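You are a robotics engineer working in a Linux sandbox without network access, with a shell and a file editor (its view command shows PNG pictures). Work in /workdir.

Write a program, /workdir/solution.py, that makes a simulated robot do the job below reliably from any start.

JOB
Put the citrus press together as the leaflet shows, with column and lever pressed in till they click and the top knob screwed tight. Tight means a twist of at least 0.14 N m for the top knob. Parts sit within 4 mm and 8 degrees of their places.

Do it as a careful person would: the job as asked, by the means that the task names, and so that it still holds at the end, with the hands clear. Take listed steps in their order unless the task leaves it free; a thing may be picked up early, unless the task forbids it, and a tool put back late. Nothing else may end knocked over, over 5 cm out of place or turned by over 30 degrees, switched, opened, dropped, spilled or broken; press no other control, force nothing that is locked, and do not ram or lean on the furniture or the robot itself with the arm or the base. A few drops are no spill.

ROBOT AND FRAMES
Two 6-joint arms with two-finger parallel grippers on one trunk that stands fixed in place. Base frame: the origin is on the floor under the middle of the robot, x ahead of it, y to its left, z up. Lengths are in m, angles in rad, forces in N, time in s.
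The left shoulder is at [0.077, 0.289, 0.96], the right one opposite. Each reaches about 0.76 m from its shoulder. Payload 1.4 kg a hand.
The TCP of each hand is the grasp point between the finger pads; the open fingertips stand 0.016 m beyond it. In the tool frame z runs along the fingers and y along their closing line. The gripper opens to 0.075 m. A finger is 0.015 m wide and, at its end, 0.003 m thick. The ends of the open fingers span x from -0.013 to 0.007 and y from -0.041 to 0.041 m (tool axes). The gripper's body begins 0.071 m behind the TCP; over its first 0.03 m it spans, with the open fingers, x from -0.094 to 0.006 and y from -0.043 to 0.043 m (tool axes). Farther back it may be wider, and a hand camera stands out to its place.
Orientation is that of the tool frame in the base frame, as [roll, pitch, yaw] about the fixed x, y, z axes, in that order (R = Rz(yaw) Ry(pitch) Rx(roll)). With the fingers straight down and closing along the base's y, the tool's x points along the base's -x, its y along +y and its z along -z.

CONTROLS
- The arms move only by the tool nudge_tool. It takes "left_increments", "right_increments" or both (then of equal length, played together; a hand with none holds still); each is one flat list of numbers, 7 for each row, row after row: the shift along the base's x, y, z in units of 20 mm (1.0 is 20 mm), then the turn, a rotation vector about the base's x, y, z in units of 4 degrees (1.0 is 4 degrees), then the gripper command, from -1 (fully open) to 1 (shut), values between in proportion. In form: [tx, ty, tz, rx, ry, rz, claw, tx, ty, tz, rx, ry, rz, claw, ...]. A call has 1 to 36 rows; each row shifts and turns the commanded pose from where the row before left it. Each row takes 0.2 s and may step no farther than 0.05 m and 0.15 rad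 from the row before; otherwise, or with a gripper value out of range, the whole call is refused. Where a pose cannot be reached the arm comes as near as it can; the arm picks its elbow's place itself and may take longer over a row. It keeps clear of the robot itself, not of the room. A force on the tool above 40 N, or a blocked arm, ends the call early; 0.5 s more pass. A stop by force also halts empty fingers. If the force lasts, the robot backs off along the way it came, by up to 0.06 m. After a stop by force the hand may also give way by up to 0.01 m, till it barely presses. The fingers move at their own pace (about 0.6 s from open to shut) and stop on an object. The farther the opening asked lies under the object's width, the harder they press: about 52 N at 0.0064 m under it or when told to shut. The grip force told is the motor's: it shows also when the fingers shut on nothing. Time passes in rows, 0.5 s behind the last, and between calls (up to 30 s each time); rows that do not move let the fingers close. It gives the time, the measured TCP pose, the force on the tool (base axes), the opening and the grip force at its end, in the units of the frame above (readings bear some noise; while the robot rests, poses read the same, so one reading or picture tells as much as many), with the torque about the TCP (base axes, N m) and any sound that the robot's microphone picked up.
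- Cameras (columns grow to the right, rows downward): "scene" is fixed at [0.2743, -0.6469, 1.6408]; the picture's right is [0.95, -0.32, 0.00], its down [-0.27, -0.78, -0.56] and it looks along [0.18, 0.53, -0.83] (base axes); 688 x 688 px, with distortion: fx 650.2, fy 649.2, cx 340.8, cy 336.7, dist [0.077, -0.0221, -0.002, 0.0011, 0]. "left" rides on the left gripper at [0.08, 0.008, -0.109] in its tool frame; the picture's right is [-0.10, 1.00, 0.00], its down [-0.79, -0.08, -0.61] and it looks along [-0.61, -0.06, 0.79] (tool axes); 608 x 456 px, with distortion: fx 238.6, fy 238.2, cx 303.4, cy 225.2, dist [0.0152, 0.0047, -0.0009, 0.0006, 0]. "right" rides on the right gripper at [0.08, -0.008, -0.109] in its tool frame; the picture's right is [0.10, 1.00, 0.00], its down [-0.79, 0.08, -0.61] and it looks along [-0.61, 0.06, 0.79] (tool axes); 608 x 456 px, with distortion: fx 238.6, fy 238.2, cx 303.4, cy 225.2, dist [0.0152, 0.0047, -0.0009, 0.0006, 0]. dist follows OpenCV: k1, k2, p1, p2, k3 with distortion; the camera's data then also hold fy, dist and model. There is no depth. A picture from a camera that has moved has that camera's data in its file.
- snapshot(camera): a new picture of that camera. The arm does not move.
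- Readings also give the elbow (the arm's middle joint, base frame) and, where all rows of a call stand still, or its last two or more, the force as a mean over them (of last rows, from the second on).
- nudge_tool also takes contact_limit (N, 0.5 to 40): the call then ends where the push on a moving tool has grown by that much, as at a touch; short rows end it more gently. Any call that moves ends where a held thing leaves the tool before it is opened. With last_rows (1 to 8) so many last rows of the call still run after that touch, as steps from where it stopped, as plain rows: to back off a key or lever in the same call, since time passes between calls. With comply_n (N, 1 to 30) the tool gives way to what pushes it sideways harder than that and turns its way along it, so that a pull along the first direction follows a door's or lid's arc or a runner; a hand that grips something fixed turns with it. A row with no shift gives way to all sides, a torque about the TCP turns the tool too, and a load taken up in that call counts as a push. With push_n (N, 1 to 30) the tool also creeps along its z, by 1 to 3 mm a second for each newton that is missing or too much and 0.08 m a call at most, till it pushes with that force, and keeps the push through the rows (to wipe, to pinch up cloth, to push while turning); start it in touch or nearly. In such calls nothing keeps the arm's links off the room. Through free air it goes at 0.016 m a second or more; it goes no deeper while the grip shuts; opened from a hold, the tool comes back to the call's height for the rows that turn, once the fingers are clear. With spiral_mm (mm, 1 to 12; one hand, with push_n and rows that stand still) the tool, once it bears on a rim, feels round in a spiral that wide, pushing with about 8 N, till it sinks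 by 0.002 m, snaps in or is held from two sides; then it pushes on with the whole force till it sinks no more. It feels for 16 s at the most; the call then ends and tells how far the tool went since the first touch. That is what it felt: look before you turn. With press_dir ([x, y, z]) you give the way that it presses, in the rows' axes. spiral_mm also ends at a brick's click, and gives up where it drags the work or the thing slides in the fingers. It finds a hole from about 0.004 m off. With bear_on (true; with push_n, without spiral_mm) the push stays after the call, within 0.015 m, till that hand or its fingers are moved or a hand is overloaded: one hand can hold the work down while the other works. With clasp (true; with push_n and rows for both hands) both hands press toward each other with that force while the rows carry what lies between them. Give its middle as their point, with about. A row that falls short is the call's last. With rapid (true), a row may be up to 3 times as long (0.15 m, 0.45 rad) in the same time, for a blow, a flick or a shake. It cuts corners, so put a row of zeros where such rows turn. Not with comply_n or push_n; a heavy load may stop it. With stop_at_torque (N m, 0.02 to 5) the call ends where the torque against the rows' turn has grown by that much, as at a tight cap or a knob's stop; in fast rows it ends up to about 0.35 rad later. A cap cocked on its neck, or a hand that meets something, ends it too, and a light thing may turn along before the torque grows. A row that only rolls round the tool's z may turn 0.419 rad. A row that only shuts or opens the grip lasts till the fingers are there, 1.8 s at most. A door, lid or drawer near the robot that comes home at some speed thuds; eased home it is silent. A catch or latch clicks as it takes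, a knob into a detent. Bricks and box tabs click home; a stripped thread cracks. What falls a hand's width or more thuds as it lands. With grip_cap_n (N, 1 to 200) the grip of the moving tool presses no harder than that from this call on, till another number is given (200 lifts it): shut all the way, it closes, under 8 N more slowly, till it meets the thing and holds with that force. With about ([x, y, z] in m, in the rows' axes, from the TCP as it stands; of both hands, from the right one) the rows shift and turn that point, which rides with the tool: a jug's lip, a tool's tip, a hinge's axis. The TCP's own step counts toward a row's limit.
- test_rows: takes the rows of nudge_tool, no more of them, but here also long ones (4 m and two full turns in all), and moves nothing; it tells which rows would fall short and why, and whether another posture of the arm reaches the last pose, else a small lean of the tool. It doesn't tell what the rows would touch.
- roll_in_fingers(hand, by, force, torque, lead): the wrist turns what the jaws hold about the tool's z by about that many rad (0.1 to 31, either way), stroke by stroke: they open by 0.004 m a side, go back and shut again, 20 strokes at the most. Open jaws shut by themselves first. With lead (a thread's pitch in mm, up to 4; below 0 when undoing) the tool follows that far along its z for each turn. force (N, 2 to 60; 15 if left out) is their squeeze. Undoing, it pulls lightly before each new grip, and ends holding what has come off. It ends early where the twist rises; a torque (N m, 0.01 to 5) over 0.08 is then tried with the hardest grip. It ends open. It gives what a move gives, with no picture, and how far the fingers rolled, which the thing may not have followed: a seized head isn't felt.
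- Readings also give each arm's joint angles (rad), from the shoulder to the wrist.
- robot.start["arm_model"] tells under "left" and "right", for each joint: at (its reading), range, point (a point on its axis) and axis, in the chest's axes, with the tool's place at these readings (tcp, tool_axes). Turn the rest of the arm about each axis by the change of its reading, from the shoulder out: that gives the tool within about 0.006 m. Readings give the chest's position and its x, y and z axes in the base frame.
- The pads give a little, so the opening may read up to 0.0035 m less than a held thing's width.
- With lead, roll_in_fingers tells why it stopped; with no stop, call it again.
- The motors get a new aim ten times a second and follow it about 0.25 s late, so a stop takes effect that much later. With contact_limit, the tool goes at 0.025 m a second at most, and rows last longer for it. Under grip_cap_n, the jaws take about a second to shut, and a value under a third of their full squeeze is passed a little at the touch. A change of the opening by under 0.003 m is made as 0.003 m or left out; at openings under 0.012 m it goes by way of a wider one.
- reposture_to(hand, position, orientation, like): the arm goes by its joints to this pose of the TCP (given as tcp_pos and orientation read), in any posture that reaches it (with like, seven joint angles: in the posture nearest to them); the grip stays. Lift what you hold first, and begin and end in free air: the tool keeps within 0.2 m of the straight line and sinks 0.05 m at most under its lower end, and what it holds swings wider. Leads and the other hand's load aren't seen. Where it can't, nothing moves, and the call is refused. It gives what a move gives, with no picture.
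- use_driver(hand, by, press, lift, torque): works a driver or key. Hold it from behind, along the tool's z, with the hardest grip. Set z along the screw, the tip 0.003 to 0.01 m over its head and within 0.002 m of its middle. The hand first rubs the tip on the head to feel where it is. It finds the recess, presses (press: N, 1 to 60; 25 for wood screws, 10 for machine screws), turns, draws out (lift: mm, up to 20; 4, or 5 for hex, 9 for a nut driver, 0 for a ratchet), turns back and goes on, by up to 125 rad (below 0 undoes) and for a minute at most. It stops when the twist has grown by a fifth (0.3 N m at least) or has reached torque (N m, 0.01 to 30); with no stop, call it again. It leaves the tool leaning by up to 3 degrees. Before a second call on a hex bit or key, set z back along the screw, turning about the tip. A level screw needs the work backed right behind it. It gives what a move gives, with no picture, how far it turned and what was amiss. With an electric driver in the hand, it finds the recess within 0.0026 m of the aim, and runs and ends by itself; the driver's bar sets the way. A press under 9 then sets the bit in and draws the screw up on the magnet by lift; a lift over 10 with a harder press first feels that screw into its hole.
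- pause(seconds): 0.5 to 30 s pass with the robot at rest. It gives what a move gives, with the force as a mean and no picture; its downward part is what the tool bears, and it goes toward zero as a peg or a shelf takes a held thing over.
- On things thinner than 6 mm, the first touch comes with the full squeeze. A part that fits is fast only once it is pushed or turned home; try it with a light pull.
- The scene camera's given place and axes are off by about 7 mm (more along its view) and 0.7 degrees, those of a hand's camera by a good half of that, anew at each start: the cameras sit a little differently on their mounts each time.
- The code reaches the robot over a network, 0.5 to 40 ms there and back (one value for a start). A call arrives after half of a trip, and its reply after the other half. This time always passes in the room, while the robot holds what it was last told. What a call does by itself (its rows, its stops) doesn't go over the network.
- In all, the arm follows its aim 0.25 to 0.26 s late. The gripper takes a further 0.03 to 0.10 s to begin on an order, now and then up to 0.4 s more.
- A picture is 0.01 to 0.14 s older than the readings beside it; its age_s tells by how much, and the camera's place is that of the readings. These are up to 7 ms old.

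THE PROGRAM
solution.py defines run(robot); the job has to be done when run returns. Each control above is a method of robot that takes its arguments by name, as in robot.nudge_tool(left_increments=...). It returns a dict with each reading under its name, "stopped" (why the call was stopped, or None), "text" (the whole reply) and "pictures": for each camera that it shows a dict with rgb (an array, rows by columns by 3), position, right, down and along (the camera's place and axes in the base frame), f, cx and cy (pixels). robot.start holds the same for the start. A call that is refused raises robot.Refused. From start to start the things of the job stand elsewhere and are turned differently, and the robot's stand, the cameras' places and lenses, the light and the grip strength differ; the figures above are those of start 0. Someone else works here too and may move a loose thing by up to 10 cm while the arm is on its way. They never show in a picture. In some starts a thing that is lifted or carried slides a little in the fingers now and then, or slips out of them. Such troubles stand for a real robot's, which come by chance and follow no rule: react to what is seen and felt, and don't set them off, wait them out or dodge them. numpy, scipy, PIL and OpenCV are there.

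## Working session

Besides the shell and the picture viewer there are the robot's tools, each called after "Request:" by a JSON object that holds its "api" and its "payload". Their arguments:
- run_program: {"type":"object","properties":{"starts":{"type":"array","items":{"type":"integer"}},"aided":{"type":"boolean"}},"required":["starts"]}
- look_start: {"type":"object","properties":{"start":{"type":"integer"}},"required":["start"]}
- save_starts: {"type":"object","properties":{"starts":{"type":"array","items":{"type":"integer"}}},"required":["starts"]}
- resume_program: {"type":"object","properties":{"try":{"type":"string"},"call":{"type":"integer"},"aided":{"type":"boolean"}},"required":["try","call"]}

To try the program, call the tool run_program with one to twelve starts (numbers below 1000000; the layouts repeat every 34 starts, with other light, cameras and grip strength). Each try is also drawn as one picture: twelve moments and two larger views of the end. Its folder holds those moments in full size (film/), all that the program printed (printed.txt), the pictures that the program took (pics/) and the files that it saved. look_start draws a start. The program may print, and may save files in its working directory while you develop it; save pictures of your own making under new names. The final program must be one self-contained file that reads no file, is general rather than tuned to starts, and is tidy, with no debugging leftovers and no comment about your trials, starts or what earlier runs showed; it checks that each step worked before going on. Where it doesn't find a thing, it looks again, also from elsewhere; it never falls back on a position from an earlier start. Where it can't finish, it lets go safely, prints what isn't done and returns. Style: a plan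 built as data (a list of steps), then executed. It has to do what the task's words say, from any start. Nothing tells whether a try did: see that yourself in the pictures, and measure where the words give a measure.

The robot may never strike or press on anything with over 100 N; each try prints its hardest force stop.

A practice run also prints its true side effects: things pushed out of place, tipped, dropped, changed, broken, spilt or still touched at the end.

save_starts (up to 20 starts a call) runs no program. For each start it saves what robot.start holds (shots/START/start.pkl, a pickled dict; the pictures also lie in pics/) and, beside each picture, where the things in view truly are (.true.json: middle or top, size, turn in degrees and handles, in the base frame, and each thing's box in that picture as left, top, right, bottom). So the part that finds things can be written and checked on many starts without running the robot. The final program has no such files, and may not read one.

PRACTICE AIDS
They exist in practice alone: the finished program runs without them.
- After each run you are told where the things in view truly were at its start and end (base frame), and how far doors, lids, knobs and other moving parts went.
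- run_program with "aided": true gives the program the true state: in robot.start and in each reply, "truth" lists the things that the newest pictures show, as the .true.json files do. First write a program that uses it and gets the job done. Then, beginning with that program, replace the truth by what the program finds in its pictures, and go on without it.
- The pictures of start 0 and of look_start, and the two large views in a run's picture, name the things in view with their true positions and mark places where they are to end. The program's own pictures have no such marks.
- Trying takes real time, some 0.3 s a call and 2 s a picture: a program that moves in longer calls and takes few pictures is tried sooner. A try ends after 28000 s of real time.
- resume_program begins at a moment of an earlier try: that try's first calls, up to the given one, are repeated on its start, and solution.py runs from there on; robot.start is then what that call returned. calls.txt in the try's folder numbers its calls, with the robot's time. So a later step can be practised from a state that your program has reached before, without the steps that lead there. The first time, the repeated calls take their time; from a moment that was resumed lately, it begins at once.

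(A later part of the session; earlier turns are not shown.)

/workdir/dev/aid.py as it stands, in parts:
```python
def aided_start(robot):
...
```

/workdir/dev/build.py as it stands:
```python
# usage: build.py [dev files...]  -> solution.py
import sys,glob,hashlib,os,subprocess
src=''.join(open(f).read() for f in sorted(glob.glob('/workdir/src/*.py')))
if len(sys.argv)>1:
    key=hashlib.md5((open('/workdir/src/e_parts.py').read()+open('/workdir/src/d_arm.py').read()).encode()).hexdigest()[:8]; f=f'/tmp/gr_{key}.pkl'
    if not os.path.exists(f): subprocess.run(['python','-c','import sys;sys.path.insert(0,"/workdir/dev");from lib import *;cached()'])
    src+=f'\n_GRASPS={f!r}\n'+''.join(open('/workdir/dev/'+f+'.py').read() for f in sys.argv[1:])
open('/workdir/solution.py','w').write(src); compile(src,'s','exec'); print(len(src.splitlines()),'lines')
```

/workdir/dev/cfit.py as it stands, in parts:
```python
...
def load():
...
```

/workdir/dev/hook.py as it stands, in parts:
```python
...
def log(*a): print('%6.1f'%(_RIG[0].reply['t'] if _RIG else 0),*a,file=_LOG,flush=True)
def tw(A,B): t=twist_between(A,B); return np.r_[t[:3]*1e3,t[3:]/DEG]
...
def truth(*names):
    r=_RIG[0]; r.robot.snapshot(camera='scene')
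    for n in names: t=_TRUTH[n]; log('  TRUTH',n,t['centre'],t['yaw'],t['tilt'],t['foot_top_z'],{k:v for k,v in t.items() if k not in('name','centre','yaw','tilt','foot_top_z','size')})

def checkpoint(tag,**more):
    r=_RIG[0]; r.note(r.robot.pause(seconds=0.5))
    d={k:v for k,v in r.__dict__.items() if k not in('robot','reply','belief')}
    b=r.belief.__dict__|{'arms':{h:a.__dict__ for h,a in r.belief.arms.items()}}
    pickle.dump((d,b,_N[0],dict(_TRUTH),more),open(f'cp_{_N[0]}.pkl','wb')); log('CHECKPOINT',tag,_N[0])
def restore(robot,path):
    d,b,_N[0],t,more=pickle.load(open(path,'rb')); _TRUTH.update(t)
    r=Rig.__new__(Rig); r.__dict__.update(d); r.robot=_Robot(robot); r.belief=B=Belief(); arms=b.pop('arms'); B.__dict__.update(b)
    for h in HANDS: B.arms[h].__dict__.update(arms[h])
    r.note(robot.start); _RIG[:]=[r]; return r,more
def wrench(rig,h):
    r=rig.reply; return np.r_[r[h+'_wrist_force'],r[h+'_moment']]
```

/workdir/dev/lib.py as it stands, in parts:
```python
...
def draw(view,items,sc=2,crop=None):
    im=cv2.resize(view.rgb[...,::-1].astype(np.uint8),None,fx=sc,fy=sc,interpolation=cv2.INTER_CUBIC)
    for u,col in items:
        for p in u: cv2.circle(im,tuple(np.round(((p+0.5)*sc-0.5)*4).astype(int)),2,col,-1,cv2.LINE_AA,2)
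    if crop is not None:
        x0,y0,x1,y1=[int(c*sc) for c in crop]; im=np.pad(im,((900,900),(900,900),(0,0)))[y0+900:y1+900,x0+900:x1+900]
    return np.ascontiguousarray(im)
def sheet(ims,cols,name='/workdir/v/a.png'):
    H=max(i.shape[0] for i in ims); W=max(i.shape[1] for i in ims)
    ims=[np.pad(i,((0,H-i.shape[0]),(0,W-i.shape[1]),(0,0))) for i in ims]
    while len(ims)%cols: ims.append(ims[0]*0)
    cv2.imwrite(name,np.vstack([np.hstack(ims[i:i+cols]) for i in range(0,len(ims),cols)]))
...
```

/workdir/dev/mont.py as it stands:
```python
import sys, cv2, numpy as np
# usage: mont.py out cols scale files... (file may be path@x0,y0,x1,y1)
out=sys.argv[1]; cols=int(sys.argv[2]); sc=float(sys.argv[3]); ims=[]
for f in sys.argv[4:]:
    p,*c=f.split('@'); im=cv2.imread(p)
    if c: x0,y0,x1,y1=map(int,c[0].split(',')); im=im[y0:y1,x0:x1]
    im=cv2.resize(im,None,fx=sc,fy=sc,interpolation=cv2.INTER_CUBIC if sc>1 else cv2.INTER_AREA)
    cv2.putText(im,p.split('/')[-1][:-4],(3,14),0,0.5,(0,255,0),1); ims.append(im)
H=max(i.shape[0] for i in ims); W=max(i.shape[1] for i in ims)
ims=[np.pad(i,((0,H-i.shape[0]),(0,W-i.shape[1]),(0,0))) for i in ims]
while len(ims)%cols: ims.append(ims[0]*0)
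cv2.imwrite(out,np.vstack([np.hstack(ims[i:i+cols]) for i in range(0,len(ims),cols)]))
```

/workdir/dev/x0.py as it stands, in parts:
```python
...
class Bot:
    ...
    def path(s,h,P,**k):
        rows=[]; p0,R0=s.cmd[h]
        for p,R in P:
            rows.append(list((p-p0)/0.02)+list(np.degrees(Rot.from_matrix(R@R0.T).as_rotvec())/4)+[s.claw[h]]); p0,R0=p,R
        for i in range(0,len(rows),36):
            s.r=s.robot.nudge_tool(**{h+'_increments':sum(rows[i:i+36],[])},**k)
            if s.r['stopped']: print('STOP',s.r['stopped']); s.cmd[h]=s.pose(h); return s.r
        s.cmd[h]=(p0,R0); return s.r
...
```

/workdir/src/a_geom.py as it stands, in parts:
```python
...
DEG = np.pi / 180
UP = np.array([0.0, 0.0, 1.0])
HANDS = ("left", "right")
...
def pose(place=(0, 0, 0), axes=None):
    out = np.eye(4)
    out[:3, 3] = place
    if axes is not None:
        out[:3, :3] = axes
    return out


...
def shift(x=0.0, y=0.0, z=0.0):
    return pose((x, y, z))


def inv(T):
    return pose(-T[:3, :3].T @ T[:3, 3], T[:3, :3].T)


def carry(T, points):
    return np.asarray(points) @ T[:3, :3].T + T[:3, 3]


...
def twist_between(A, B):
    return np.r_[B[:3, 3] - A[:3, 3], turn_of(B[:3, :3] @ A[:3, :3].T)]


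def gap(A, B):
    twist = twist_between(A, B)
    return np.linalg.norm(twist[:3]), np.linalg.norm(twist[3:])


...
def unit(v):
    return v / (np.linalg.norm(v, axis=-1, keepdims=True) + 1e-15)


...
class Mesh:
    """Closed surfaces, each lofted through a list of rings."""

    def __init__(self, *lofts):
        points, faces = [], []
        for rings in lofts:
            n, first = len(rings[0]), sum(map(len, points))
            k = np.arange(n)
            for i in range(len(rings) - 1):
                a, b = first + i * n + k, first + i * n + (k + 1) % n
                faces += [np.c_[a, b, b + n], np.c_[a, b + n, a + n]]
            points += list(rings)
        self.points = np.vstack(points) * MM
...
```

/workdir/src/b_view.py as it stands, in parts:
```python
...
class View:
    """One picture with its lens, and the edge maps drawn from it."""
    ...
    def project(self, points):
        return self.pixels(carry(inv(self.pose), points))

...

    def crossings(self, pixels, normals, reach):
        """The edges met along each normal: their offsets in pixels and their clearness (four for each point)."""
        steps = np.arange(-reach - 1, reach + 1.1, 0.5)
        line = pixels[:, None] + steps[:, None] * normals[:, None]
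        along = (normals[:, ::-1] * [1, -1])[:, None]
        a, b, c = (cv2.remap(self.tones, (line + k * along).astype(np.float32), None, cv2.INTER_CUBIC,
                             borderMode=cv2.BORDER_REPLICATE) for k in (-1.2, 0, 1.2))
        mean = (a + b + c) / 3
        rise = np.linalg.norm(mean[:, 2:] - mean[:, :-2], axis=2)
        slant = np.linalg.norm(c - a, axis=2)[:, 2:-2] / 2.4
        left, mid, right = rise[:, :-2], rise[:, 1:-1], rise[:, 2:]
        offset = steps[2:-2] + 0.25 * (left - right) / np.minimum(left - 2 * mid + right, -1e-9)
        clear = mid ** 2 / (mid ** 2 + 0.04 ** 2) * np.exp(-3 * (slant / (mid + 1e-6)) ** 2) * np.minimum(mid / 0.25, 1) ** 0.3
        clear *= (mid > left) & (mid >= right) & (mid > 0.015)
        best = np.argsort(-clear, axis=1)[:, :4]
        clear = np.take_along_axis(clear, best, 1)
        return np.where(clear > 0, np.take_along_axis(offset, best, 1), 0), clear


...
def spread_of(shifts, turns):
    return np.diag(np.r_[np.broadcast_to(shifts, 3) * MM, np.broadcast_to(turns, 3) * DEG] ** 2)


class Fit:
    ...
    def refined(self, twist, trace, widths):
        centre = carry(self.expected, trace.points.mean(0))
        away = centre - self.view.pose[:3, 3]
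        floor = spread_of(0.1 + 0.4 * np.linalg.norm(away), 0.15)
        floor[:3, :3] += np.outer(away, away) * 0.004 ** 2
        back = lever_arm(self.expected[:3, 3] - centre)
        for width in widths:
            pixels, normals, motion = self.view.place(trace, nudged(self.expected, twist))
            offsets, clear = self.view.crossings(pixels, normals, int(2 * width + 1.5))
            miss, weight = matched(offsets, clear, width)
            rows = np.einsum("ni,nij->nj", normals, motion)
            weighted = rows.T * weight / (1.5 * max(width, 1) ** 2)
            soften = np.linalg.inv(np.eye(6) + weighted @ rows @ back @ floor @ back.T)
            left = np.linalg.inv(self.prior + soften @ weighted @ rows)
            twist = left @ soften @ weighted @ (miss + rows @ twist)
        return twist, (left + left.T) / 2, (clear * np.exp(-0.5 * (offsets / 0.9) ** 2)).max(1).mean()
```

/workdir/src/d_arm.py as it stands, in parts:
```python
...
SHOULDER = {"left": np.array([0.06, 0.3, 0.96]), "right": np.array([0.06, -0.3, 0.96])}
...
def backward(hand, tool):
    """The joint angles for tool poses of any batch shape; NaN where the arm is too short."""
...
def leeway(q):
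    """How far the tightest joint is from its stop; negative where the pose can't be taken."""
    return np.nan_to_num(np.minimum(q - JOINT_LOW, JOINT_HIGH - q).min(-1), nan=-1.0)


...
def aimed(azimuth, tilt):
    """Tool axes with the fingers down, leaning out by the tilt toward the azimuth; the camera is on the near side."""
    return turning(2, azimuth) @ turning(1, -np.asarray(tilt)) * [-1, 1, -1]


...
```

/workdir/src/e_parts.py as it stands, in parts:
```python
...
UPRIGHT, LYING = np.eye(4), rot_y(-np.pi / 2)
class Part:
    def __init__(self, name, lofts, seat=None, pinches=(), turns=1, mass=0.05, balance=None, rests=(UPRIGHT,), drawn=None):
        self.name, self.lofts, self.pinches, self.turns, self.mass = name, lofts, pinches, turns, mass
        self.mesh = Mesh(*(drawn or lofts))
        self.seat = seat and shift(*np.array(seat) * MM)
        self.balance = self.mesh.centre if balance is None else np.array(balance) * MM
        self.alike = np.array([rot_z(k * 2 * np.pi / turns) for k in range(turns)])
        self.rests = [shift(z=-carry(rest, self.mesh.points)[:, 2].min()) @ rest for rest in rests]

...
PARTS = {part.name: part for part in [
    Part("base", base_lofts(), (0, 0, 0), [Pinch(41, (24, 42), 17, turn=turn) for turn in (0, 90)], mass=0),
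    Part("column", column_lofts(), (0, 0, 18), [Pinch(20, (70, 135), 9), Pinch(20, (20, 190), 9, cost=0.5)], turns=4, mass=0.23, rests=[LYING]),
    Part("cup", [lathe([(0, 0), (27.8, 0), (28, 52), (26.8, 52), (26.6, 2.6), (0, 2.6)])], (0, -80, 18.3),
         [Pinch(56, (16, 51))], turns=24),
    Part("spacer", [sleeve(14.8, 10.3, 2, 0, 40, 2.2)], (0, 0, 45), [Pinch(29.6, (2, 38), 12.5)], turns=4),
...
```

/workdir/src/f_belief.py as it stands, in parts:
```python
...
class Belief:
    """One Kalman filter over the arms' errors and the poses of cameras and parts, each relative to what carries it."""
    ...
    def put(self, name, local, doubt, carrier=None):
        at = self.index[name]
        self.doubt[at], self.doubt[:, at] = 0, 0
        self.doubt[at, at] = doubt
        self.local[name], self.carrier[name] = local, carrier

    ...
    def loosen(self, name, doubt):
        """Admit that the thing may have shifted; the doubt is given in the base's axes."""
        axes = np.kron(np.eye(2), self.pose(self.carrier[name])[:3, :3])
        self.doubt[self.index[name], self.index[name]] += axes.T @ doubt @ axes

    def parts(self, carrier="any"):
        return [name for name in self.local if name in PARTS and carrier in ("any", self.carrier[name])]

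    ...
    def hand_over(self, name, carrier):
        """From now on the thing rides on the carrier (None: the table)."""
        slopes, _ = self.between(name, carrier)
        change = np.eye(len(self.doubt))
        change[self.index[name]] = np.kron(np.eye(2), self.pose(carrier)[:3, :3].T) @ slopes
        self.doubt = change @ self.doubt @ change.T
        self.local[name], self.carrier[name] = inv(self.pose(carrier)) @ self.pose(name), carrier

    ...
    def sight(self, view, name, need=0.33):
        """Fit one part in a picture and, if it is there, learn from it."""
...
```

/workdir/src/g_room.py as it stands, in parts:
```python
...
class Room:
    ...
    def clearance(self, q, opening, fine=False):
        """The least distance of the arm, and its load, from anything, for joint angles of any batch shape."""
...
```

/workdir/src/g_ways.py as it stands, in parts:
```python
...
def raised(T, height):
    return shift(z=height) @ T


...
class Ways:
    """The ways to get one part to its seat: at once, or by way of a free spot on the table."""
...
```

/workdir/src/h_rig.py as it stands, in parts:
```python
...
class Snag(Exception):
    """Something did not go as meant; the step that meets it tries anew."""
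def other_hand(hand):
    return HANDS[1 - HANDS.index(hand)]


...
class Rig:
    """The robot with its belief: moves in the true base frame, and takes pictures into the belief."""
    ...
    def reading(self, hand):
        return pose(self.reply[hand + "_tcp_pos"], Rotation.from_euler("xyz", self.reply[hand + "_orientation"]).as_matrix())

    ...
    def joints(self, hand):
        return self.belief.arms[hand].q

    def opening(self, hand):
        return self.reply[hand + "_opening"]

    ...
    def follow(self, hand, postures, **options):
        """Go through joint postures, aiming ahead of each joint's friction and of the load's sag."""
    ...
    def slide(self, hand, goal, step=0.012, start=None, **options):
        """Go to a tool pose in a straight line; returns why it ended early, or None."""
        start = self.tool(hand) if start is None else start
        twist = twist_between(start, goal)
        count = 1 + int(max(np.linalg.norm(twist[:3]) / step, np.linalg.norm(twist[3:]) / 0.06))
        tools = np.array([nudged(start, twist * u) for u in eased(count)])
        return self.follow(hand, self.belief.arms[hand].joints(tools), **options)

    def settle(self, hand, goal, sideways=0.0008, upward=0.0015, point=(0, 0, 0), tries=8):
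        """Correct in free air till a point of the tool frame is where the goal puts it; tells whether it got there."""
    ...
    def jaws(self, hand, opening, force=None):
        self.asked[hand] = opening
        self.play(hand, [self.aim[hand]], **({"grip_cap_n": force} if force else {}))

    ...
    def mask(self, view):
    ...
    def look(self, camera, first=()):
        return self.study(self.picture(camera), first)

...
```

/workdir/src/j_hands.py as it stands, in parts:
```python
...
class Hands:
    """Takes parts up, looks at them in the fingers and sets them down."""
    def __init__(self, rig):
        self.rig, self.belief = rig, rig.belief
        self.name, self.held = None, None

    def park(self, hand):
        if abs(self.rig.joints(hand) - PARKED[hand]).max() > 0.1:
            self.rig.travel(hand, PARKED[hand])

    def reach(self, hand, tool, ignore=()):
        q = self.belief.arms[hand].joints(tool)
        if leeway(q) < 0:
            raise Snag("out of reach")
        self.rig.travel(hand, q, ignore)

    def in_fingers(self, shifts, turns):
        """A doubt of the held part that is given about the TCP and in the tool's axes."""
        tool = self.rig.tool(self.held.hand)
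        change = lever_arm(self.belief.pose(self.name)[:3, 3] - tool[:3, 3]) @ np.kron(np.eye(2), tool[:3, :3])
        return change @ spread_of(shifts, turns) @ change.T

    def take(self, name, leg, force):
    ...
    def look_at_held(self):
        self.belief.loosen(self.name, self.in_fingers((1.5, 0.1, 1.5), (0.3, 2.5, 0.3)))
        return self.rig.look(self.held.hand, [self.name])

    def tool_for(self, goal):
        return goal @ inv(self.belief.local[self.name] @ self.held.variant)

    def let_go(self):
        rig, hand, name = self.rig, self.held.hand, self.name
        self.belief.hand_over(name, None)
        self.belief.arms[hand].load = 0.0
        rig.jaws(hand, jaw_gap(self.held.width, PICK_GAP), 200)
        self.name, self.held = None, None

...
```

View /workdir/v/a.png

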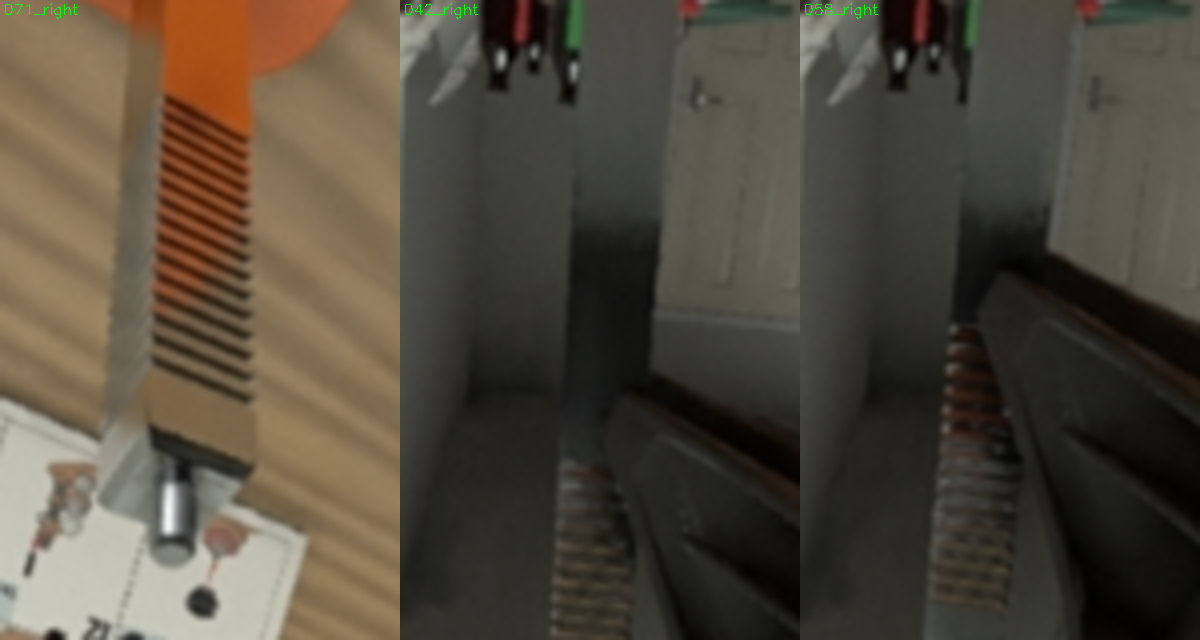

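```bash
cd /workdir
python - <<'E'
s=open('src/j_hands.py').read()
s=s.replace('''        self.name, self.held = None, None

    def watch(''','''        self.name, self.held = None, None

    def withdraw(self, hand):
        """Back the open fingers straight out of where they are, the freest way."""
        rig, tool = self.rig, self.rig.tool(hand)
        room, best = rig.room(hand), []
        for back, up, length in itertools.product((0, 1, 3), (0, 1), (0.03, 0.06)):
            if back or up:
                way = unit(up * UP - back * tool[:3, 2])
                tools = np.array([shift(*way * d) @ tool for d in np.linspace(0.004, length, 8)])
                q = room.arm.joints(tools)
                if leeway(q).min() > 0:
                    clear = np.minimum(room.clearance(q, rig.opening(hand), True), 0.02)
                    best.append((4 * min(clear.min(), 0.004) + clear[-1] + 0.3 * clear.mean() + 0.01 * length, tools[-1]))
        if best:
            rig.slide(hand, max(best, key=lambda option: option[0])[1], 0.015)

    def watch(''')
open('src/j_hands.py','w').write(s)
E
cat > src/k_fitter.py <<'E'


# ---------------------------------------------------------------- mounting

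@dataclass
class Step:
    """A part goes onto its host. It meets the host `entry` above its seat and is brought in `rise` above it."""
    part: str
    host: str
    entry: float
    rise: float
    grip: float = 200
    finish: str = None


class Fitter:
    def __init__(self, rig, area):
        self.rig, self.belief, self.hands, self.area = rig, rig.belief, Hands(rig), area

    def seat(self, step):
        """The pose that the part is to have, reckoned from its host."""
        host, base = PARTS[step.host], self.belief.pose("base")
        frame = min(self.belief.pose(step.host) @ host.alike @ inv(host.seat), key=lambda T: gap(T, base)[1])
        if host.turns > 4:
            frame = pose(self.belief.pose(step.host)[:3, 3], base[:3, :3]) @ inv(host.seat)
        return frame @ PARTS[step.part].seat

    def off_seat(self, step):
        seat, lies = self.seat(step), self.belief.pose(step.part)
        return min((twist_between(seat, T) for T in lies @ PARTS[step.part].alike), key=lambda twist: twist[3:] @ twist[3:])

    def mount(self, step):
        hands = self.hands
        while True:
            leg = Ways(self.belief, step.part, self.seat(step), step.rise, self.area, hands.held).best()
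            if leg is None:
                raise Snag(f"no way to bring the {step.part} to its seat")
            if not hands.held:
                hands.take(step.part, leg, step.grip)
            elif leg.final:
                return self.insert(step, leg)
            else:
                self.set_down(leg)

    def set_down(self, leg):
        rig, hands, name = self.rig, self.hands, self.hands.name
        hands.reach(leg.hand, hands.tool_for(raised(leg.goal, 0.04)))
        hands.look_at_held()
        rig.slide(leg.hand, hands.tool_for(raised(leg.goal, 0.008)))
        rig.settle(leg.hand, hands.tool_for(raised(leg.goal, 0.005)), 0.003, 0.0015, tries=3)
        rig.slide(leg.hand, hands.tool_for(raised(leg.goal, -0.005)), 0.004)
        hands.let_go()
        self.belief.put(name, leg.goal @ inv(leg.variant), spread_of((4, 4, 0.3), (0.5, 0.5, 4)))
        hands.withdraw(leg.hand)
        rig.look(leg.hand, [name])

    def insert(self, step, leg):
        rig, hands, belief, hand, name = self.rig, self.hands, self.belief, leg.hand, step.part
        turn, helper = inv(self.seat(step)) @ leg.goal, other_hand(hand)

        def at(height):
            return hands.tool_for(raised(self.seat(step) @ turn, height))

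        def height():
            return self.off_seat(step)[2]

        hands.reach(hand, at(step.rise))
        hands.look_at_held()
        rig.slide(hand, at(step.entry + 0.008))
        watched = hands.watch(helper, carry(self.seat(step), (0, 0, step.entry + 0.005)), hand)
        for attempt in range(4):
            rig.look(helper if watched else "scene", [name, step.host])
            rig.look(hand, [name, step.host])
            rig.settle(hand, at(step.entry + 0.003), point=belief.local[name][:3, 3])
            rig.slide(hand, at(max(step.entry - 0.012, -0.004)), 0.003)
            if height() < max(step.entry - 0.004, 0.002):
                break
            rig.slide(hand, at(step.entry + 0.008))
        else:
            raise Snag(f"the {name} does not go in")
        for level in np.arange(-0.005, height() - 0.004, 0.025)[::-1]:
            rig.slide(hand, at(level), 0.007)
            self.trace(step, level)
        hands.let_go()
        hands.withdraw(hand)
        belief.loosen(name, spread_of((1, 1, 3), (1, 1, 1)))
        rig.look(hand, [name])
        if watched:
            rig.look(helper, [name])
        self.trace(step, 0)
        belief.hand_over(name, step.host)

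    def trace(self, step, level):
        pass

    def bear_down(self, hand, goal, most):
        """Press down harder and harder without leaving the place, till something snaps in."""
        rig, arm = self.rig, self.belief.arms[hand]
        rig.sounds.clear()
        for force in np.arange(3, most, 3):
            arm.load = -force / 9.81
            if rig.follow(hand, [arm.joints(goal)] * 2) or rig.sounds:
                break
        for share in (0.6, 0.3, 0):
            arm.load = -share * force / 9.81
            rig.follow(hand, [arm.joints(goal)] * 2)
        return bool(rig.sounds)

    def click_column(self, step):
        rig, hands, belief = self.rig, self.hands, self.belief
        options = []
        for hand in HANDS:
            top, room = carry(belief.pose("column"), (0, 0, 0.2065)), rig.room(hand, alone=True)
            for tilt in np.arange(10, 80, 5) * DEG:
                axes = aimed(np.arctan2(*(top - SHOULDER[hand])[1::-1]), tilt)
                tool = pose(top + (0, 0, 0.004) - axes @ (0.003, 0, 0.012), axes)
                q = room.arm.joints(np.array([tool, raised(tool, 0.03)]))
                if leeway(q).min() > 0.2 and room.clearance(q[1], 0.022) > 0.01:
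                    options.append((tilt, hand, inv(belief.pose("column")) @ tool))
        _, hand, grasp = min(options, key=lambda option: option[0])
        hands.park(other_hand(hand))
        rig.jaws(hand, 0.022, 200)
        hands.reach(hand, raised(belief.pose("column") @ grasp, 0.03))
        rig.look(hand, ["column"])
        rig.slide(hand, belief.pose("column") @ grasp)
        rig.settle(hand, belief.pose("column") @ grasp, 0.001, tries=4)
        rig.jaws(hand, 0.0)
        clicked = self.bear_down(hand, rig.tool(hand), 37)
        rig.jaws(hand, 0.022)
        hands.withdraw(hand)
        return clicked


PLAN = [
    Step("column", "base", 0.027, 0.045, finish="click"),
    Step("cup", "base", 0.003, 0.03, grip=20),
    Step("spacer", "column", 0.1765, 0.2),
    Step("ring arm", "column", 0.1365, 0.16),
    Step("funnel", "ring arm", 0.018, 0.04, grip=30),
    Step("strainer", "funnel", 0.012, 0.04, grip=25),
    Step("spring", "column", 0.1095, 0.133, grip=20),
    Step("head", "column", 0.0615, 0.085),
    Step("buffer", "column", 0.0165, 0.04, grip=20),
    Step("knob", "column", 0.013, 0.025, finish="screw"),
    Step("lever", "head", 0.0206, 0.035, finish="click"),
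]
E
cat >> dev/hook.py <<'E'
def _tr(s,step,level):
    h=s.hands.held.hand if s.hands.held else None; o=s.off_seat(step)
    log('  z',round(level*1e3),'off',np.r_[o[:3]*1e3,o[3:]/DEG],'F',wrench(s.rig,h)[:3] if h else '')
Fitter.trace=_tr
def _wrap(cls,name,fmt):
    f=getattr(cls,name)
    def g(s,*a,**k):
        t=time.process_time(); n=_N[0]; r=f(s,*a,**k); m=fmt(s,r,*a)
        if m is not None: log(name,m,'cpu %.1f calls %d'%(time.process_time()-t,_N[0]-n))
        return r
    setattr(cls,name,g)
def _azt(T):
    out=np.cross(T[:3,1],UP); return round(np.arctan2(out[1],out[0])/DEG),round(np.arctan2(T[:3,2]@unit(out),-T[2,2])/DEG)
_wrap(Ways,'best',lambda s,r:r and f'{s.part.name} {r.hand} cost {r.cost:.1f} final {r.final} w {r.width*1e3:.0f} at {r.grasp[:3,3]*1e3} pick {_azt(s.lies@r.variant@r.grasp)} place {_azt(r.goal@r.grasp)} {r.goal[:2,3]*1e3}')
_wrap(Hands,'take',lambda s,r,name,leg,*a:f'{name} opening {s.rig.opening(leg.hand)*1e3:.1f} inhand {tw(leg.grasp,inv(s.belief.local[name]@leg.variant))} F {wrench(s.rig,leg.hand)[:3]} dz {tw(s.rig.reading(leg.hand),s.rig.aim[leg.hand])[2]:.1f}')
_wrap(Rig,'settle',lambda s,r,h,goal,*a:f'{r} {tw(goal,s.tool(h))} bias {s.bias[h]*1e3}')
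_wrap(Hands,'watch',lambda s,r,h,target,w:f'{r} {(s.belief.pose(h+" camera")[:3,3]-target)*1e3}')
E
cat > dev/e8.py <<'E'
def run(robot):
    rig=aided_start(robot); B=rig.belief
    area=cv2.convexHull(np.vstack([carry(B.pose(n),PARTS[n].hull)[:,:2] for n in B.parts()]).astype(np.float32))[:,0]
    F=Fitter(rig,area)
    for step in PLAN[:9]:
        log('=====',step.part); F.mount(step)
        if step.part=='column': log('clicked',F.click_column(step))
        truth(step.part); checkpoint(step.part,area=area)
E
python dev/build.py hook aid e8
```

```text
1727 lines
```

Request:
{"api": "run_program", "payload": {"starts": [8], "aided": true}}

```text
start 8: the program crashed; ended at 181 s after 133 calls; force stops 0; side effects: press spacer is still touched; picture: runs/016_start8/film.png
truly, at the start (base frame, m): press base middle [0.465, -0.072, 0.762], turned -84.0 degrees; juice cup middle [0.301, -0.059, 0.766], turned -102.0 degrees; square spacer middle [0.401, 0.043, 0.76], turned -80.0 degrees; ring arm middle [0.521, 0.15, 0.753], turned 179.0 degrees; juice funnel middle [0.417, -0.22, 0.761], turned -123.0 degrees; strainer cone middle [0.324, -0.391, 0.76], turned -95.0 degrees; return spring middle [0.28, 0.136, 0.764], turned -78.0 degrees; press head middle [0.457, -0.392, 0.762], turned 165.0 degrees; rubber buffer middle [0.61, 0.256, 0.748], turned -74.0 degrees; square column middle [0.337, 0.16, 0.75], turned 91.0 degrees; top knob middle [0.556, -0.226, 0.752], turned 46.0 degrees; press lever middle [0.653, -0.321, 0.751], turned 179.0 degrees
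truly, at the end (base frame, m): press base middle [0.465, -0.072, 0.762], turned -83.0 degrees; juice cup middle [0.441, -0.075, 0.784], turned -86.0 degrees; square spacer middle [0.518, -0.066, 0.985], turned -82.0 degrees; ring arm middle [0.521, 0.15, 0.753], turned 179.0 degrees; juice funnel middle [0.417, -0.22, 0.761], turned -123.0 degrees; strainer cone middle [0.324, -0.391, 0.76], turned -95.0 degrees; return spring middle [0.28, 0.136, 0.764], turned -78.0 degrees; press head middle [0.457, -0.392, 0.762], turned 165.0 degrees; rubber buffer middle [0.61, 0.256, 0.748], turned -74.0 degrees; square column middle [0.519, -0.066, 0.866], turned 8.0 degrees; top knob middle [0.556, -0.226, 0.752], turned 46.0 degrees; press lever middle [0.653, -0.321, 0.751], turned 179.0 degrees; press leaflet middle [0.817, -0.061, 0.873], turned -88.0 degrees
Traceback (most recent call last):
  File "solution.py", line 1725, in run
    log('=====',step.part); F.mount(step)
                            ~~~~~~~^^^^^^
  File "solution.py", line 1511, in mount
    return self.insert(step, leg)
           ~~~~~~~~~~~^^^^^^^^^^^
  File "solution.py", line 1550, in insert
    raise Snag(f"the {name} does not go in")
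<run_path>.Snag: the spacer does not go in
```

```bash
cd /workdir; tail -n +11 $(ls -d runs/* | tail -1)/log.txt | cut -c1-170 | grep -v " look"
```

```text
  31.9 ===== column
  31.9 best column left cost 0.8 final True w 20 at [  0.  -19.  108.8] pick (-89, -25) place (6, 65) [519.7 -66.3] cpu 0.2 calls 0
  41.6 settle True [-0.9  0.3  0.5  0.2  0.1 -0. ] bias [0. 0. 0. 0. 0. 0.] cpu 0.0 calls 0
  44.1 take column opening 19.7 inhand [ 0.1  0.2 -1.3  2.2  0.2 -0.1] F [ 0.4  0.  -3.5] dz 9.3 cpu 0.8 calls 9
  44.1 best column left cost 0.1 final True w 20 at [  0.1 -18.8 107.5] pick (-90, -25) place (6, 67) [519.8 -66.3] cpu 0.0 calls 0
  58.1 watch True [   6.  -218.9   20.3] cpu 0.3 calls 1
  62.3 settle True [-0.2  0.  -0.6  0.3 -0.3  0.2] bias [  0.7   4.1  -5.2 -12.3   6.6   1.8] cpu 0.0 calls 5
  65.2   z -5 off [ 0.3 -1.   0.8  0.2 -0.2 -0.1] F [ 2.2 -4.   0.5]
  65.2   REPLY 33 {'left hand out of reach, approached as far as the arm can': "row 1 (row 1: the arm can't take that pose from this posture; short by 0.0 m and 0.052 rad
  67.9   z 0 off [ 0.7 -0.3  1.3 -0.4  0.1 -1.2] F 
  82.5 settle True [ 0.3  0.2 -1.2  0.   0.2 -0.1] bias [0. 0. 0. 0. 0. 0.] cpu 0.0 calls 0
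  87.4   REPLY 47 {'heard': 'snap'}
  93.4 clicked True
  93.4   TRUTH column [0.519, -0.066, 0.866] 8.0 0 [0.758, 0.974] {}
  94.5 CHECKPOINT column 54
  94.5 ===== cup
  94.5 best cup left cost 0.2 final True w 56 at [-0.  8. 32.] pick (-55, 35) place (-39, 35) [440.1 -75.2] cpu 1.1 calls 0
 110.9 settle True [ 0.6 -0.7  1.3 -0.  -0.1  0. ] bias [ -9.5  10.6  34.9 -42.7   6.8  -3.4] cpu 0.0 calls 3
 114.0 take cup opening 55.1 inhand [ 0.1  2.4  1.5 -0.7  0.1 -0.1] F [-1.5  2.9 -2.3] dz -1.5 cpu 0.9 calls 13
 114.0 best cup left cost 0.0 final True w 56 at [ 0.1 10.4 33.5] pick (-56, 34) place (-39, 36) [440.2 -75.1] cpu 0.0 calls 0
 122.3 watch True [-146.4 -229.2   71.3] cpu 0.3 calls 1
 128.7 settle False [ 1.1 -1.4  2.3 -0.2 -0.2 -0.1] bias [ -3.9 -14.2  50.  -50.    2.    1.2] cpu 0.0 calls 8
 130.9   z -5 off [ 1.3 -1.4  0.3 -0.2 -0.2 -0. ] F [-0.9  0.   0. ]
 133.2   z 0 off [ 1.2 -1.  -0.5  0.4  0.1  0.1] F 
 133.2   TRUTH cup [0.441, -0.075, 0.784] -86.0 1 [0.758, 0.811] {}
 134.8 CHECKPOINT cup 89
 134.8 ===== spacer
 134.8 best spacer right cost 0.9 final True w 30 at [-0.  20.5 30. ] pick (10, 55) place (7, 55) [520.2 -66.3] cpu 0.2 calls 0
 148.5 settle True [0.  0.1 0.2 0.1 0.  0.1] bias [ 0.4  1.1  0.2 -6.6 -1.4 -3. ] cpu 0.0 calls 1
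 151.2 take spacer opening 29.2 inhand [-0.   1.5 -0.6  0.6  0.3  0. ] F [ 0.4  0.2 -2.4] dz 5.9 cpu 0.9 calls 11
 151.2 best spacer right cost 0.3 final True w 30 at [-0.  22.  29.4] pick (11, 55) place (8, 54) [520.2 -66.3] cpu 0.0 calls 0
 161.0 watch True [-50.9 257.8  77.1] cpu 0.1 calls 1
 164.4 settle True [ 0.4 -0.6 -1.2 -0.1 -0.3  0. ] bias [ 2.  -0.7 -1.1  2.5 -3.4  0.7] cpu 0.0 calls 4
 170.6 settle True [-0.6  0.4  0.  -0.1  0.2  0.1] bias [ 1.7  1.7 -0.1 -1.  -0.9 -1.5] cpu 0.0 calls 5
 175.0 settle True [ 0.4  0.5 -0.7  0.1 -0.1  0.2] bias [ 3.2  2.5  6.4 -3.8 -0.9 -1.6] cpu 0.0 calls 2
 179.0 settle True [ 0.4  0.3 -1.3  0.3 -0.2 -0. ] bias [ 2.7  3.7  7.8 -4.7  0.1  1.7] cpu 0.0 calls 2
```

```bash
cd /workdir; R=runs/016_start8; tail -n 16 $R/log.txt | cut -c1-170; grep REPLY $R/log.txt | cut -c1-700; ls $R/o | tail -12; python dev/mont.py v/a.png 2 0.75 $(ls $R/o/*.jpg | tail -4)
```

```text
 151.2 take spacer opening 29.2 inhand [-0.   1.5 -0.6  0.6  0.3  0. ] F [ 0.4  0.2 -2.4] dz 5.9 cpu 0.9 calls 11
 151.2 best spacer right cost 0.3 final True w 30 at [-0.  22.  29.4] pick (11, 55) place (8, 54) [520.2 -66.3] cpu 0.0 calls 0
 155.1  look 102 right col:0.43/3.8 spa:0.95/0.8 buf:0.80/0.7
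 161.0 watch True [-50.9 257.8  77.1] cpu 0.1 calls 1
 161.0  look 105 left col!:0.30/2.2 spa:0.81/2.8 hea:0.54/1.0 fun:0.71/1.4 str:0.69/0.3 lev:0.62/0.4
 161.0  look 106 right spa:0.86/0.6 col:0.38/2.3 buf:0.85/1.0
 164.4 settle True [ 0.4 -0.6 -1.2 -0.1 -0.3  0. ] bias [ 2.  -0.7 -1.1  2.5 -3.4  0.7] cpu 0.0 calls 4
 166.7  look 113 left hea:0.55/0.5 col!:0.29/0.7 spa:0.70/2.5 fun:0.70/0.7 str:0.68/0.1 lev:0.60/0.4
 166.7  look 114 right spa:0.89/0.4 col:0.38/2.0 buf:0.81/2.2
 170.6 settle True [-0.6  0.4  0.  -0.1  0.2  0.1] bias [ 1.7  1.7 -0.1 -1.  -0.9 -1.5] cpu 0.0 calls 5
 173.2  look 122 left hea:0.54/0.4 col!:0.29/1.0 spa:0.76/0.9 fun:0.72/0.5 str:0.68/0.2 lev:0.60/0.2
 173.2  look 123 right spa:0.91/0.2 col:0.42/1.5 buf:0.82/2.6
 175.0 settle True [ 0.4  0.5 -0.7  0.1 -0.1  0.2] bias [ 3.2  2.5  6.4 -3.8 -0.9 -1.6] cpu 0.0 calls 2
 177.2  look 128 left hea:0.55/0.4 col!:0.32/1.0 spa:0.81/0.5 fun:0.72/0.5 str:0.67/0.1 lev:0.61/0.4
 177.2  look 129 right spa:0.89/0.1 col:0.40/1.7 buf:0.79/2.7
 179.0 settle True [ 0.4  0.3 -1.3  0.3 -0.2 -0. ] bias [ 2.7  3.7  7.8 -4.7  0.1  1.7] cpu 0.0 calls 2
  65.2   REPLY 33 {'left hand out of reach, approached as far as the arm can': "row 1 (row 1: the arm can't take that pose from this posture; short by 0.0 m and 0.052 rad)"}
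  87.4   REPLY 47 {'heard': 'snap'}
0113_left.jpg
0113_left.pkl
0114_right.jpg
0114_right.pkl
0122_left.jpg
0122_left.pkl
0123_right.jpg
0123_right.pkl
0128_left.jpg
0128_left.pkl
0129_right.jpg
0129_right.pkl
```

View /workdir/v/a.png

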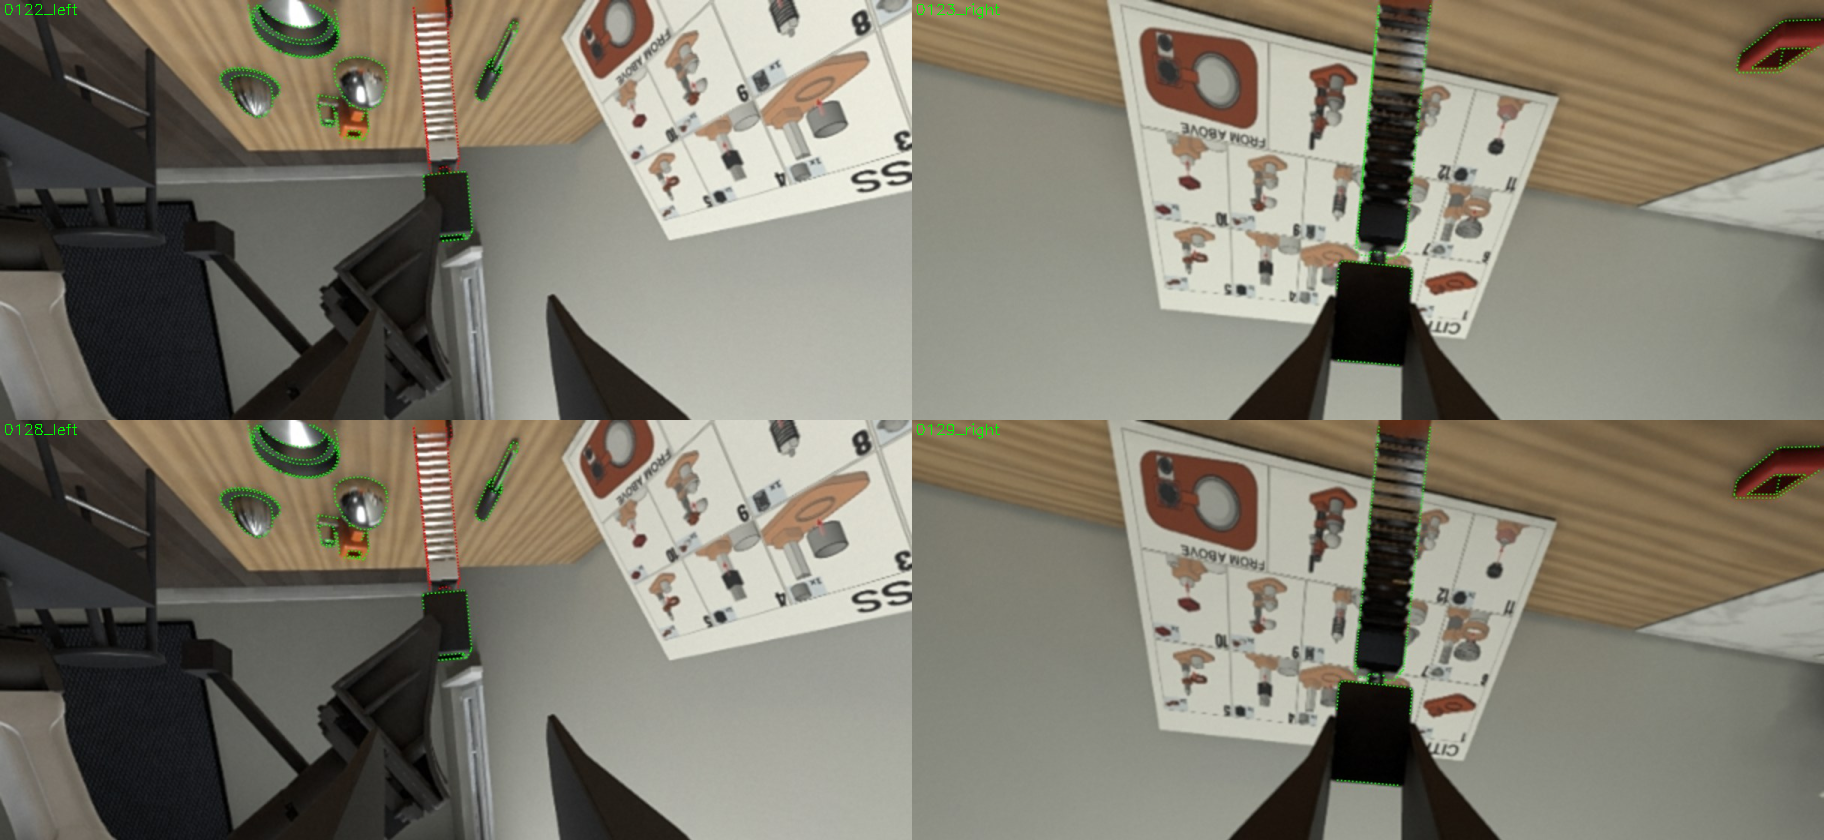

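```bash
cd /workdir; cat >> dev/hook.py <<'E'
_MOV=open('moves.txt','w'); _play=Rig.play
def _p(s,hand,aims,**o):
    n=_N[0]; r=_play(s,hand,aims,**o); q=backward(hand,aims[-1])
    with np.printoptions(precision=3): a=str(s.joints(hand))
    print(n+1,_N[0],hand[0],len(aims),a,'dq',(q-s.joints(hand))*1e3,'F',wrench(s,hand),'op %.1f'%(s.opening(hand)*1e3),(r or '')[:60],file=_MOV,flush=True); return r
Rig.play=_p
E
sed -n 28,36p runs/016_start8/calls.txt
cat > /tmp/a.py <<'E'
import sys; sys.path.insert(0,'/workdir/dev')
from lib import *
np.set_printoptions(precision=3)
for f in sorted(glob.glob('/workdir/runs/016_start8/o/00[23]*.pkl')):
    d=pickle.load(open(f,'rb')); print(f[-16:],d[6]['arms']['left']['q'])
st=pickle.load(open('/workdir/shots/8/start.pkl','rb')); print(st['arm_model']['left'])
E
python /tmp/a.py
```

```text
28 60.8 s nudge_tool
29 61.6 s nudge_tool
30 62.3 s nudge_tool
31 63.8 s nudge_tool
32 65.2 s nudge_tool
33 66.5 s nudge_tool
34 67.9 s nudge_tool
35 67.9 s snapshot
36 68.2 s snapshot
/o/0021_left.pkl [-0.886  0.779  1.379  0.135  0.894 -0.529]
o/0024_right.pkl [-0.89   0.783  1.409  0.106  0.904 -0.535]
/o/0025_left.pkl [-0.89   0.783  1.409  0.106  0.904 -0.535]
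/o/0035_left.pkl [-0.966  0.737  1.438  0.238  0.938 -0.66 ]
o/0036_right.pkl [-0.966  0.737  1.438  0.238  0.938 -0.66 ]
{'at': [0.31573, 0.28554, 0.0, 1.56957, 1.30411, 1.56661, 0.31556], 'range': [[-2.58309, 3.01942], [-1.53589, 2.05949], [0.0, 0.0], [0.03491, 3.05433], [-1.53589, 1.53589], [0.03491, 3.10669], [-2.05949, 2.05949]], 'point': [[0.06, 0.3, -0.0409], [0.079, 0.2938, 0.0], [0.079, 0.2938, 0.0], [0.1497, 0.2707, 0.2533], [0.3892, 0.1924, 0.2422], [0.4255, 0.1806, 0.1675], [0.3873, 0.1929, 0.1329]], 'axis': [[0.0, 0.0, -1.0], [0.3106, 0.9505, 0.0], [0.0, 0.0, 0.0], [0.3106, 0.9505, 0.0], [0.3106, 0.9505, 0.0], [0.9504, -0.3105, -0.0176], [0.018, -0.0014, 0.9998]], 'slides': [False, False, False, False, False, False, False], 'tcp': [0.341, 0.1931, 0.0027], 'tool_axes': [[-0.9998, 0.0002, 0.018], [0.0002, 1.0, 0.0014], [-0.018, 0.0014, -0.9998]]}
```

```bash
cd /workdir; python - <<'E'
s=open('src/b_view.py').read()
s=s.replace('''    def crossings(self, pixels, normals, reach):
        """The edges met along each normal: their offsets in pixels and their clearness (four for each point)."""''','''    def crossings(self, pixels, normals, reach, width=1):
        """The edges met along each normal, in a band of some width: their offsets in pixels and their clearness (four each)."""''')
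s=s.replace('''        a, b, c = (cv2.remap(self.tones, (line + k * along).astype(np.float32), None, cv2.INTER_CUBIC,
                             borderMode=cv2.BORDER_REPLICATE) for k in (-1.2, 0, 1.2))
        mean = (a + b + c) / 3
''','''        band = np.array([cv2.remap(self.tones, (line + 1.2 * k * along).astype(np.float32), None, cv2.INTER_CUBIC,
                                   borderMode=cv2.BORDER_REPLICATE) for k in range(-width, width + 1)])
        mean = band.mean(0)
''')
s=s.replace("slant = np.linalg.norm(c - a, axis=2)[:, 2:-2] / 2.4","slant = np.linalg.norm(band[-width:].mean(0) - band[:width].mean(0), axis=2)[:, 2:-2] / (1.2 * width + 1.2)")
s=s.replace("self.view.crossings(pixels, normals, int(2 * width + 1.5))","self.view.crossings(pixels, normals, int(2 * width + 1.5), self.mesh.grain)")
open('src/b_view.py','w').write(s)
s=open('src/a_geom.py').read()
s=s.replace('''    """Closed surfaces, each lofted through a list of rings."""

    def __init__(self, *lofts):
        points, faces = [], []''','''    """Closed surfaces, each lofted through a list of rings; the coarser their grain, the longer a stretch makes an edge."""

    def __init__(self, *lofts, grain=1):
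        self.grain, points, faces = grain, [], []''')
open('src/a_geom.py','w').write(s)
s=open('src/e_parts.py').read()
s=s.replace("rests=(UPRIGHT,), drawn=None):","rests=(UPRIGHT,),\n                 drawn=None, grain=1):").replace("Mesh(*(drawn or lofts))","Mesh(*(drawn or lofts), grain=grain)").replace("mass=0.23, rests=[LYING]","mass=0.23, rests=[LYING], grain=4")
open('src/e_parts.py','w').write(s)
s=open('dev/lib.py').read()
s+='''
def state(f):
    cam,rgb,focal,middle,lens,told,b,op,truth=pickle.load(open(f,'rb'))
    v=View(cam,dict(rgb=rgb,f=focal[0],fy=focal[1],cx=middle[0],cy=middle[1],dist=lens,position=told[:3,3],right=told[:3,0],down=told[:3,1],along=told[:3,2]))
    B=Belief(); arms=b.pop('arms'); B.__dict__.update(b)
    for h in HANDS: B.arms[h].__dict__.update(arms[h])
    r=Rig.__new__(Rig); r.belief=B; r.reply={h+'_opening':op[h] for h in HANDS}; r.mask(v); return r,v,truth
def tw(A,B): t=twist_between(A,B); return np.r_[t[:3]*1e3,t[3:]/DEG]
'''
open('dev/lib.py','w').write(s)
# grasp cache key must not depend on trivia
for f in ('dev/lib.py','dev/build.py'):
    s=open(f).read()
    s=s.replace("hashlib.md5((open('/workdir/src/e_parts.py').read()+open('/workdir/src/d_arm.py').read()).encode()).hexdigest()[:8]","open('/workdir/dev/gkey').read().strip()").replace("/tmp/gr_","/workdir/dev/gr_")
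    open(f,'w').write(s)
E
echo 1 > dev/gkey
cat > /tmp/a.py <<'E'
import sys; sys.path.insert(0,'/workdir/dev')
from lib import *
ims=[]
for f in ('0122_left','0123_right','0102_right'):
  for g in (1,4):
    PARTS['column'].mesh.grain=g
    r,v,_=state(f'/workdir/runs/016_start8/o/{f}.pkl'); B=r.belief; B.loosen('column',spread_of((.3,.3,1),(.5,.5,1.5)))
    fit=B.sight(v,'column',0.1); print(f,g,fit.support,fit.surprise,fit.twist*[1e3,1e3,1e3,57,57,57],carry(B.pose('column'),(0,0,.2035))*1e3)
    v.pose=B.pose(v.camera+' camera'); u=v.project(carry(B.pose('column'),fit.trace.points)); c=v.project(carry(B.pose('column'),(0,0,.19)))
    ims.append(draw(v,[(u,(0,255,0))],6,(c[0]-28,c[1]-60,c[0]+28,c[1]+40)))
sheet(ims,6)
E
python /tmp/a.py
```

```text
0122_left 1 0.3075536565193012 0.5332239943431679 [ 0.    0.05  0.28  0.   -0.22  0.28] [519.71 -65.86 963.65]
0122_left 4 0.5307171884456303 1.0210343714199277 [ 0.11 -0.12  0.05  0.25 -0.05  1.25] [520.37 -66.78 963.48]
0123_right 1 0.43653180730483276 1.6806936624738587 [ 0.11  0.33 -0.8  -0.14  0.6  -0.98] [522.62 -65.22 962.7 ]
0123_right 4 0.6245782045209478 2.7886082623073296 [ 0.35  0.77 -0.87 -0.08  1.08 -1.12] [524.42 -65.16 962.64]
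0102_right 1 0.4821752475855857 3.347314621913043 [ 0.97 -1.38 -3.16  0.08  0.78 -0.27] [523.24 -66.69 961.67]
0102_right 4 0.6227583077209667 3.8654163505003076 [ 1.14 -1.21 -3.5   0.12  1.04 -0.76] [524.2  -66.78 961.42]
```

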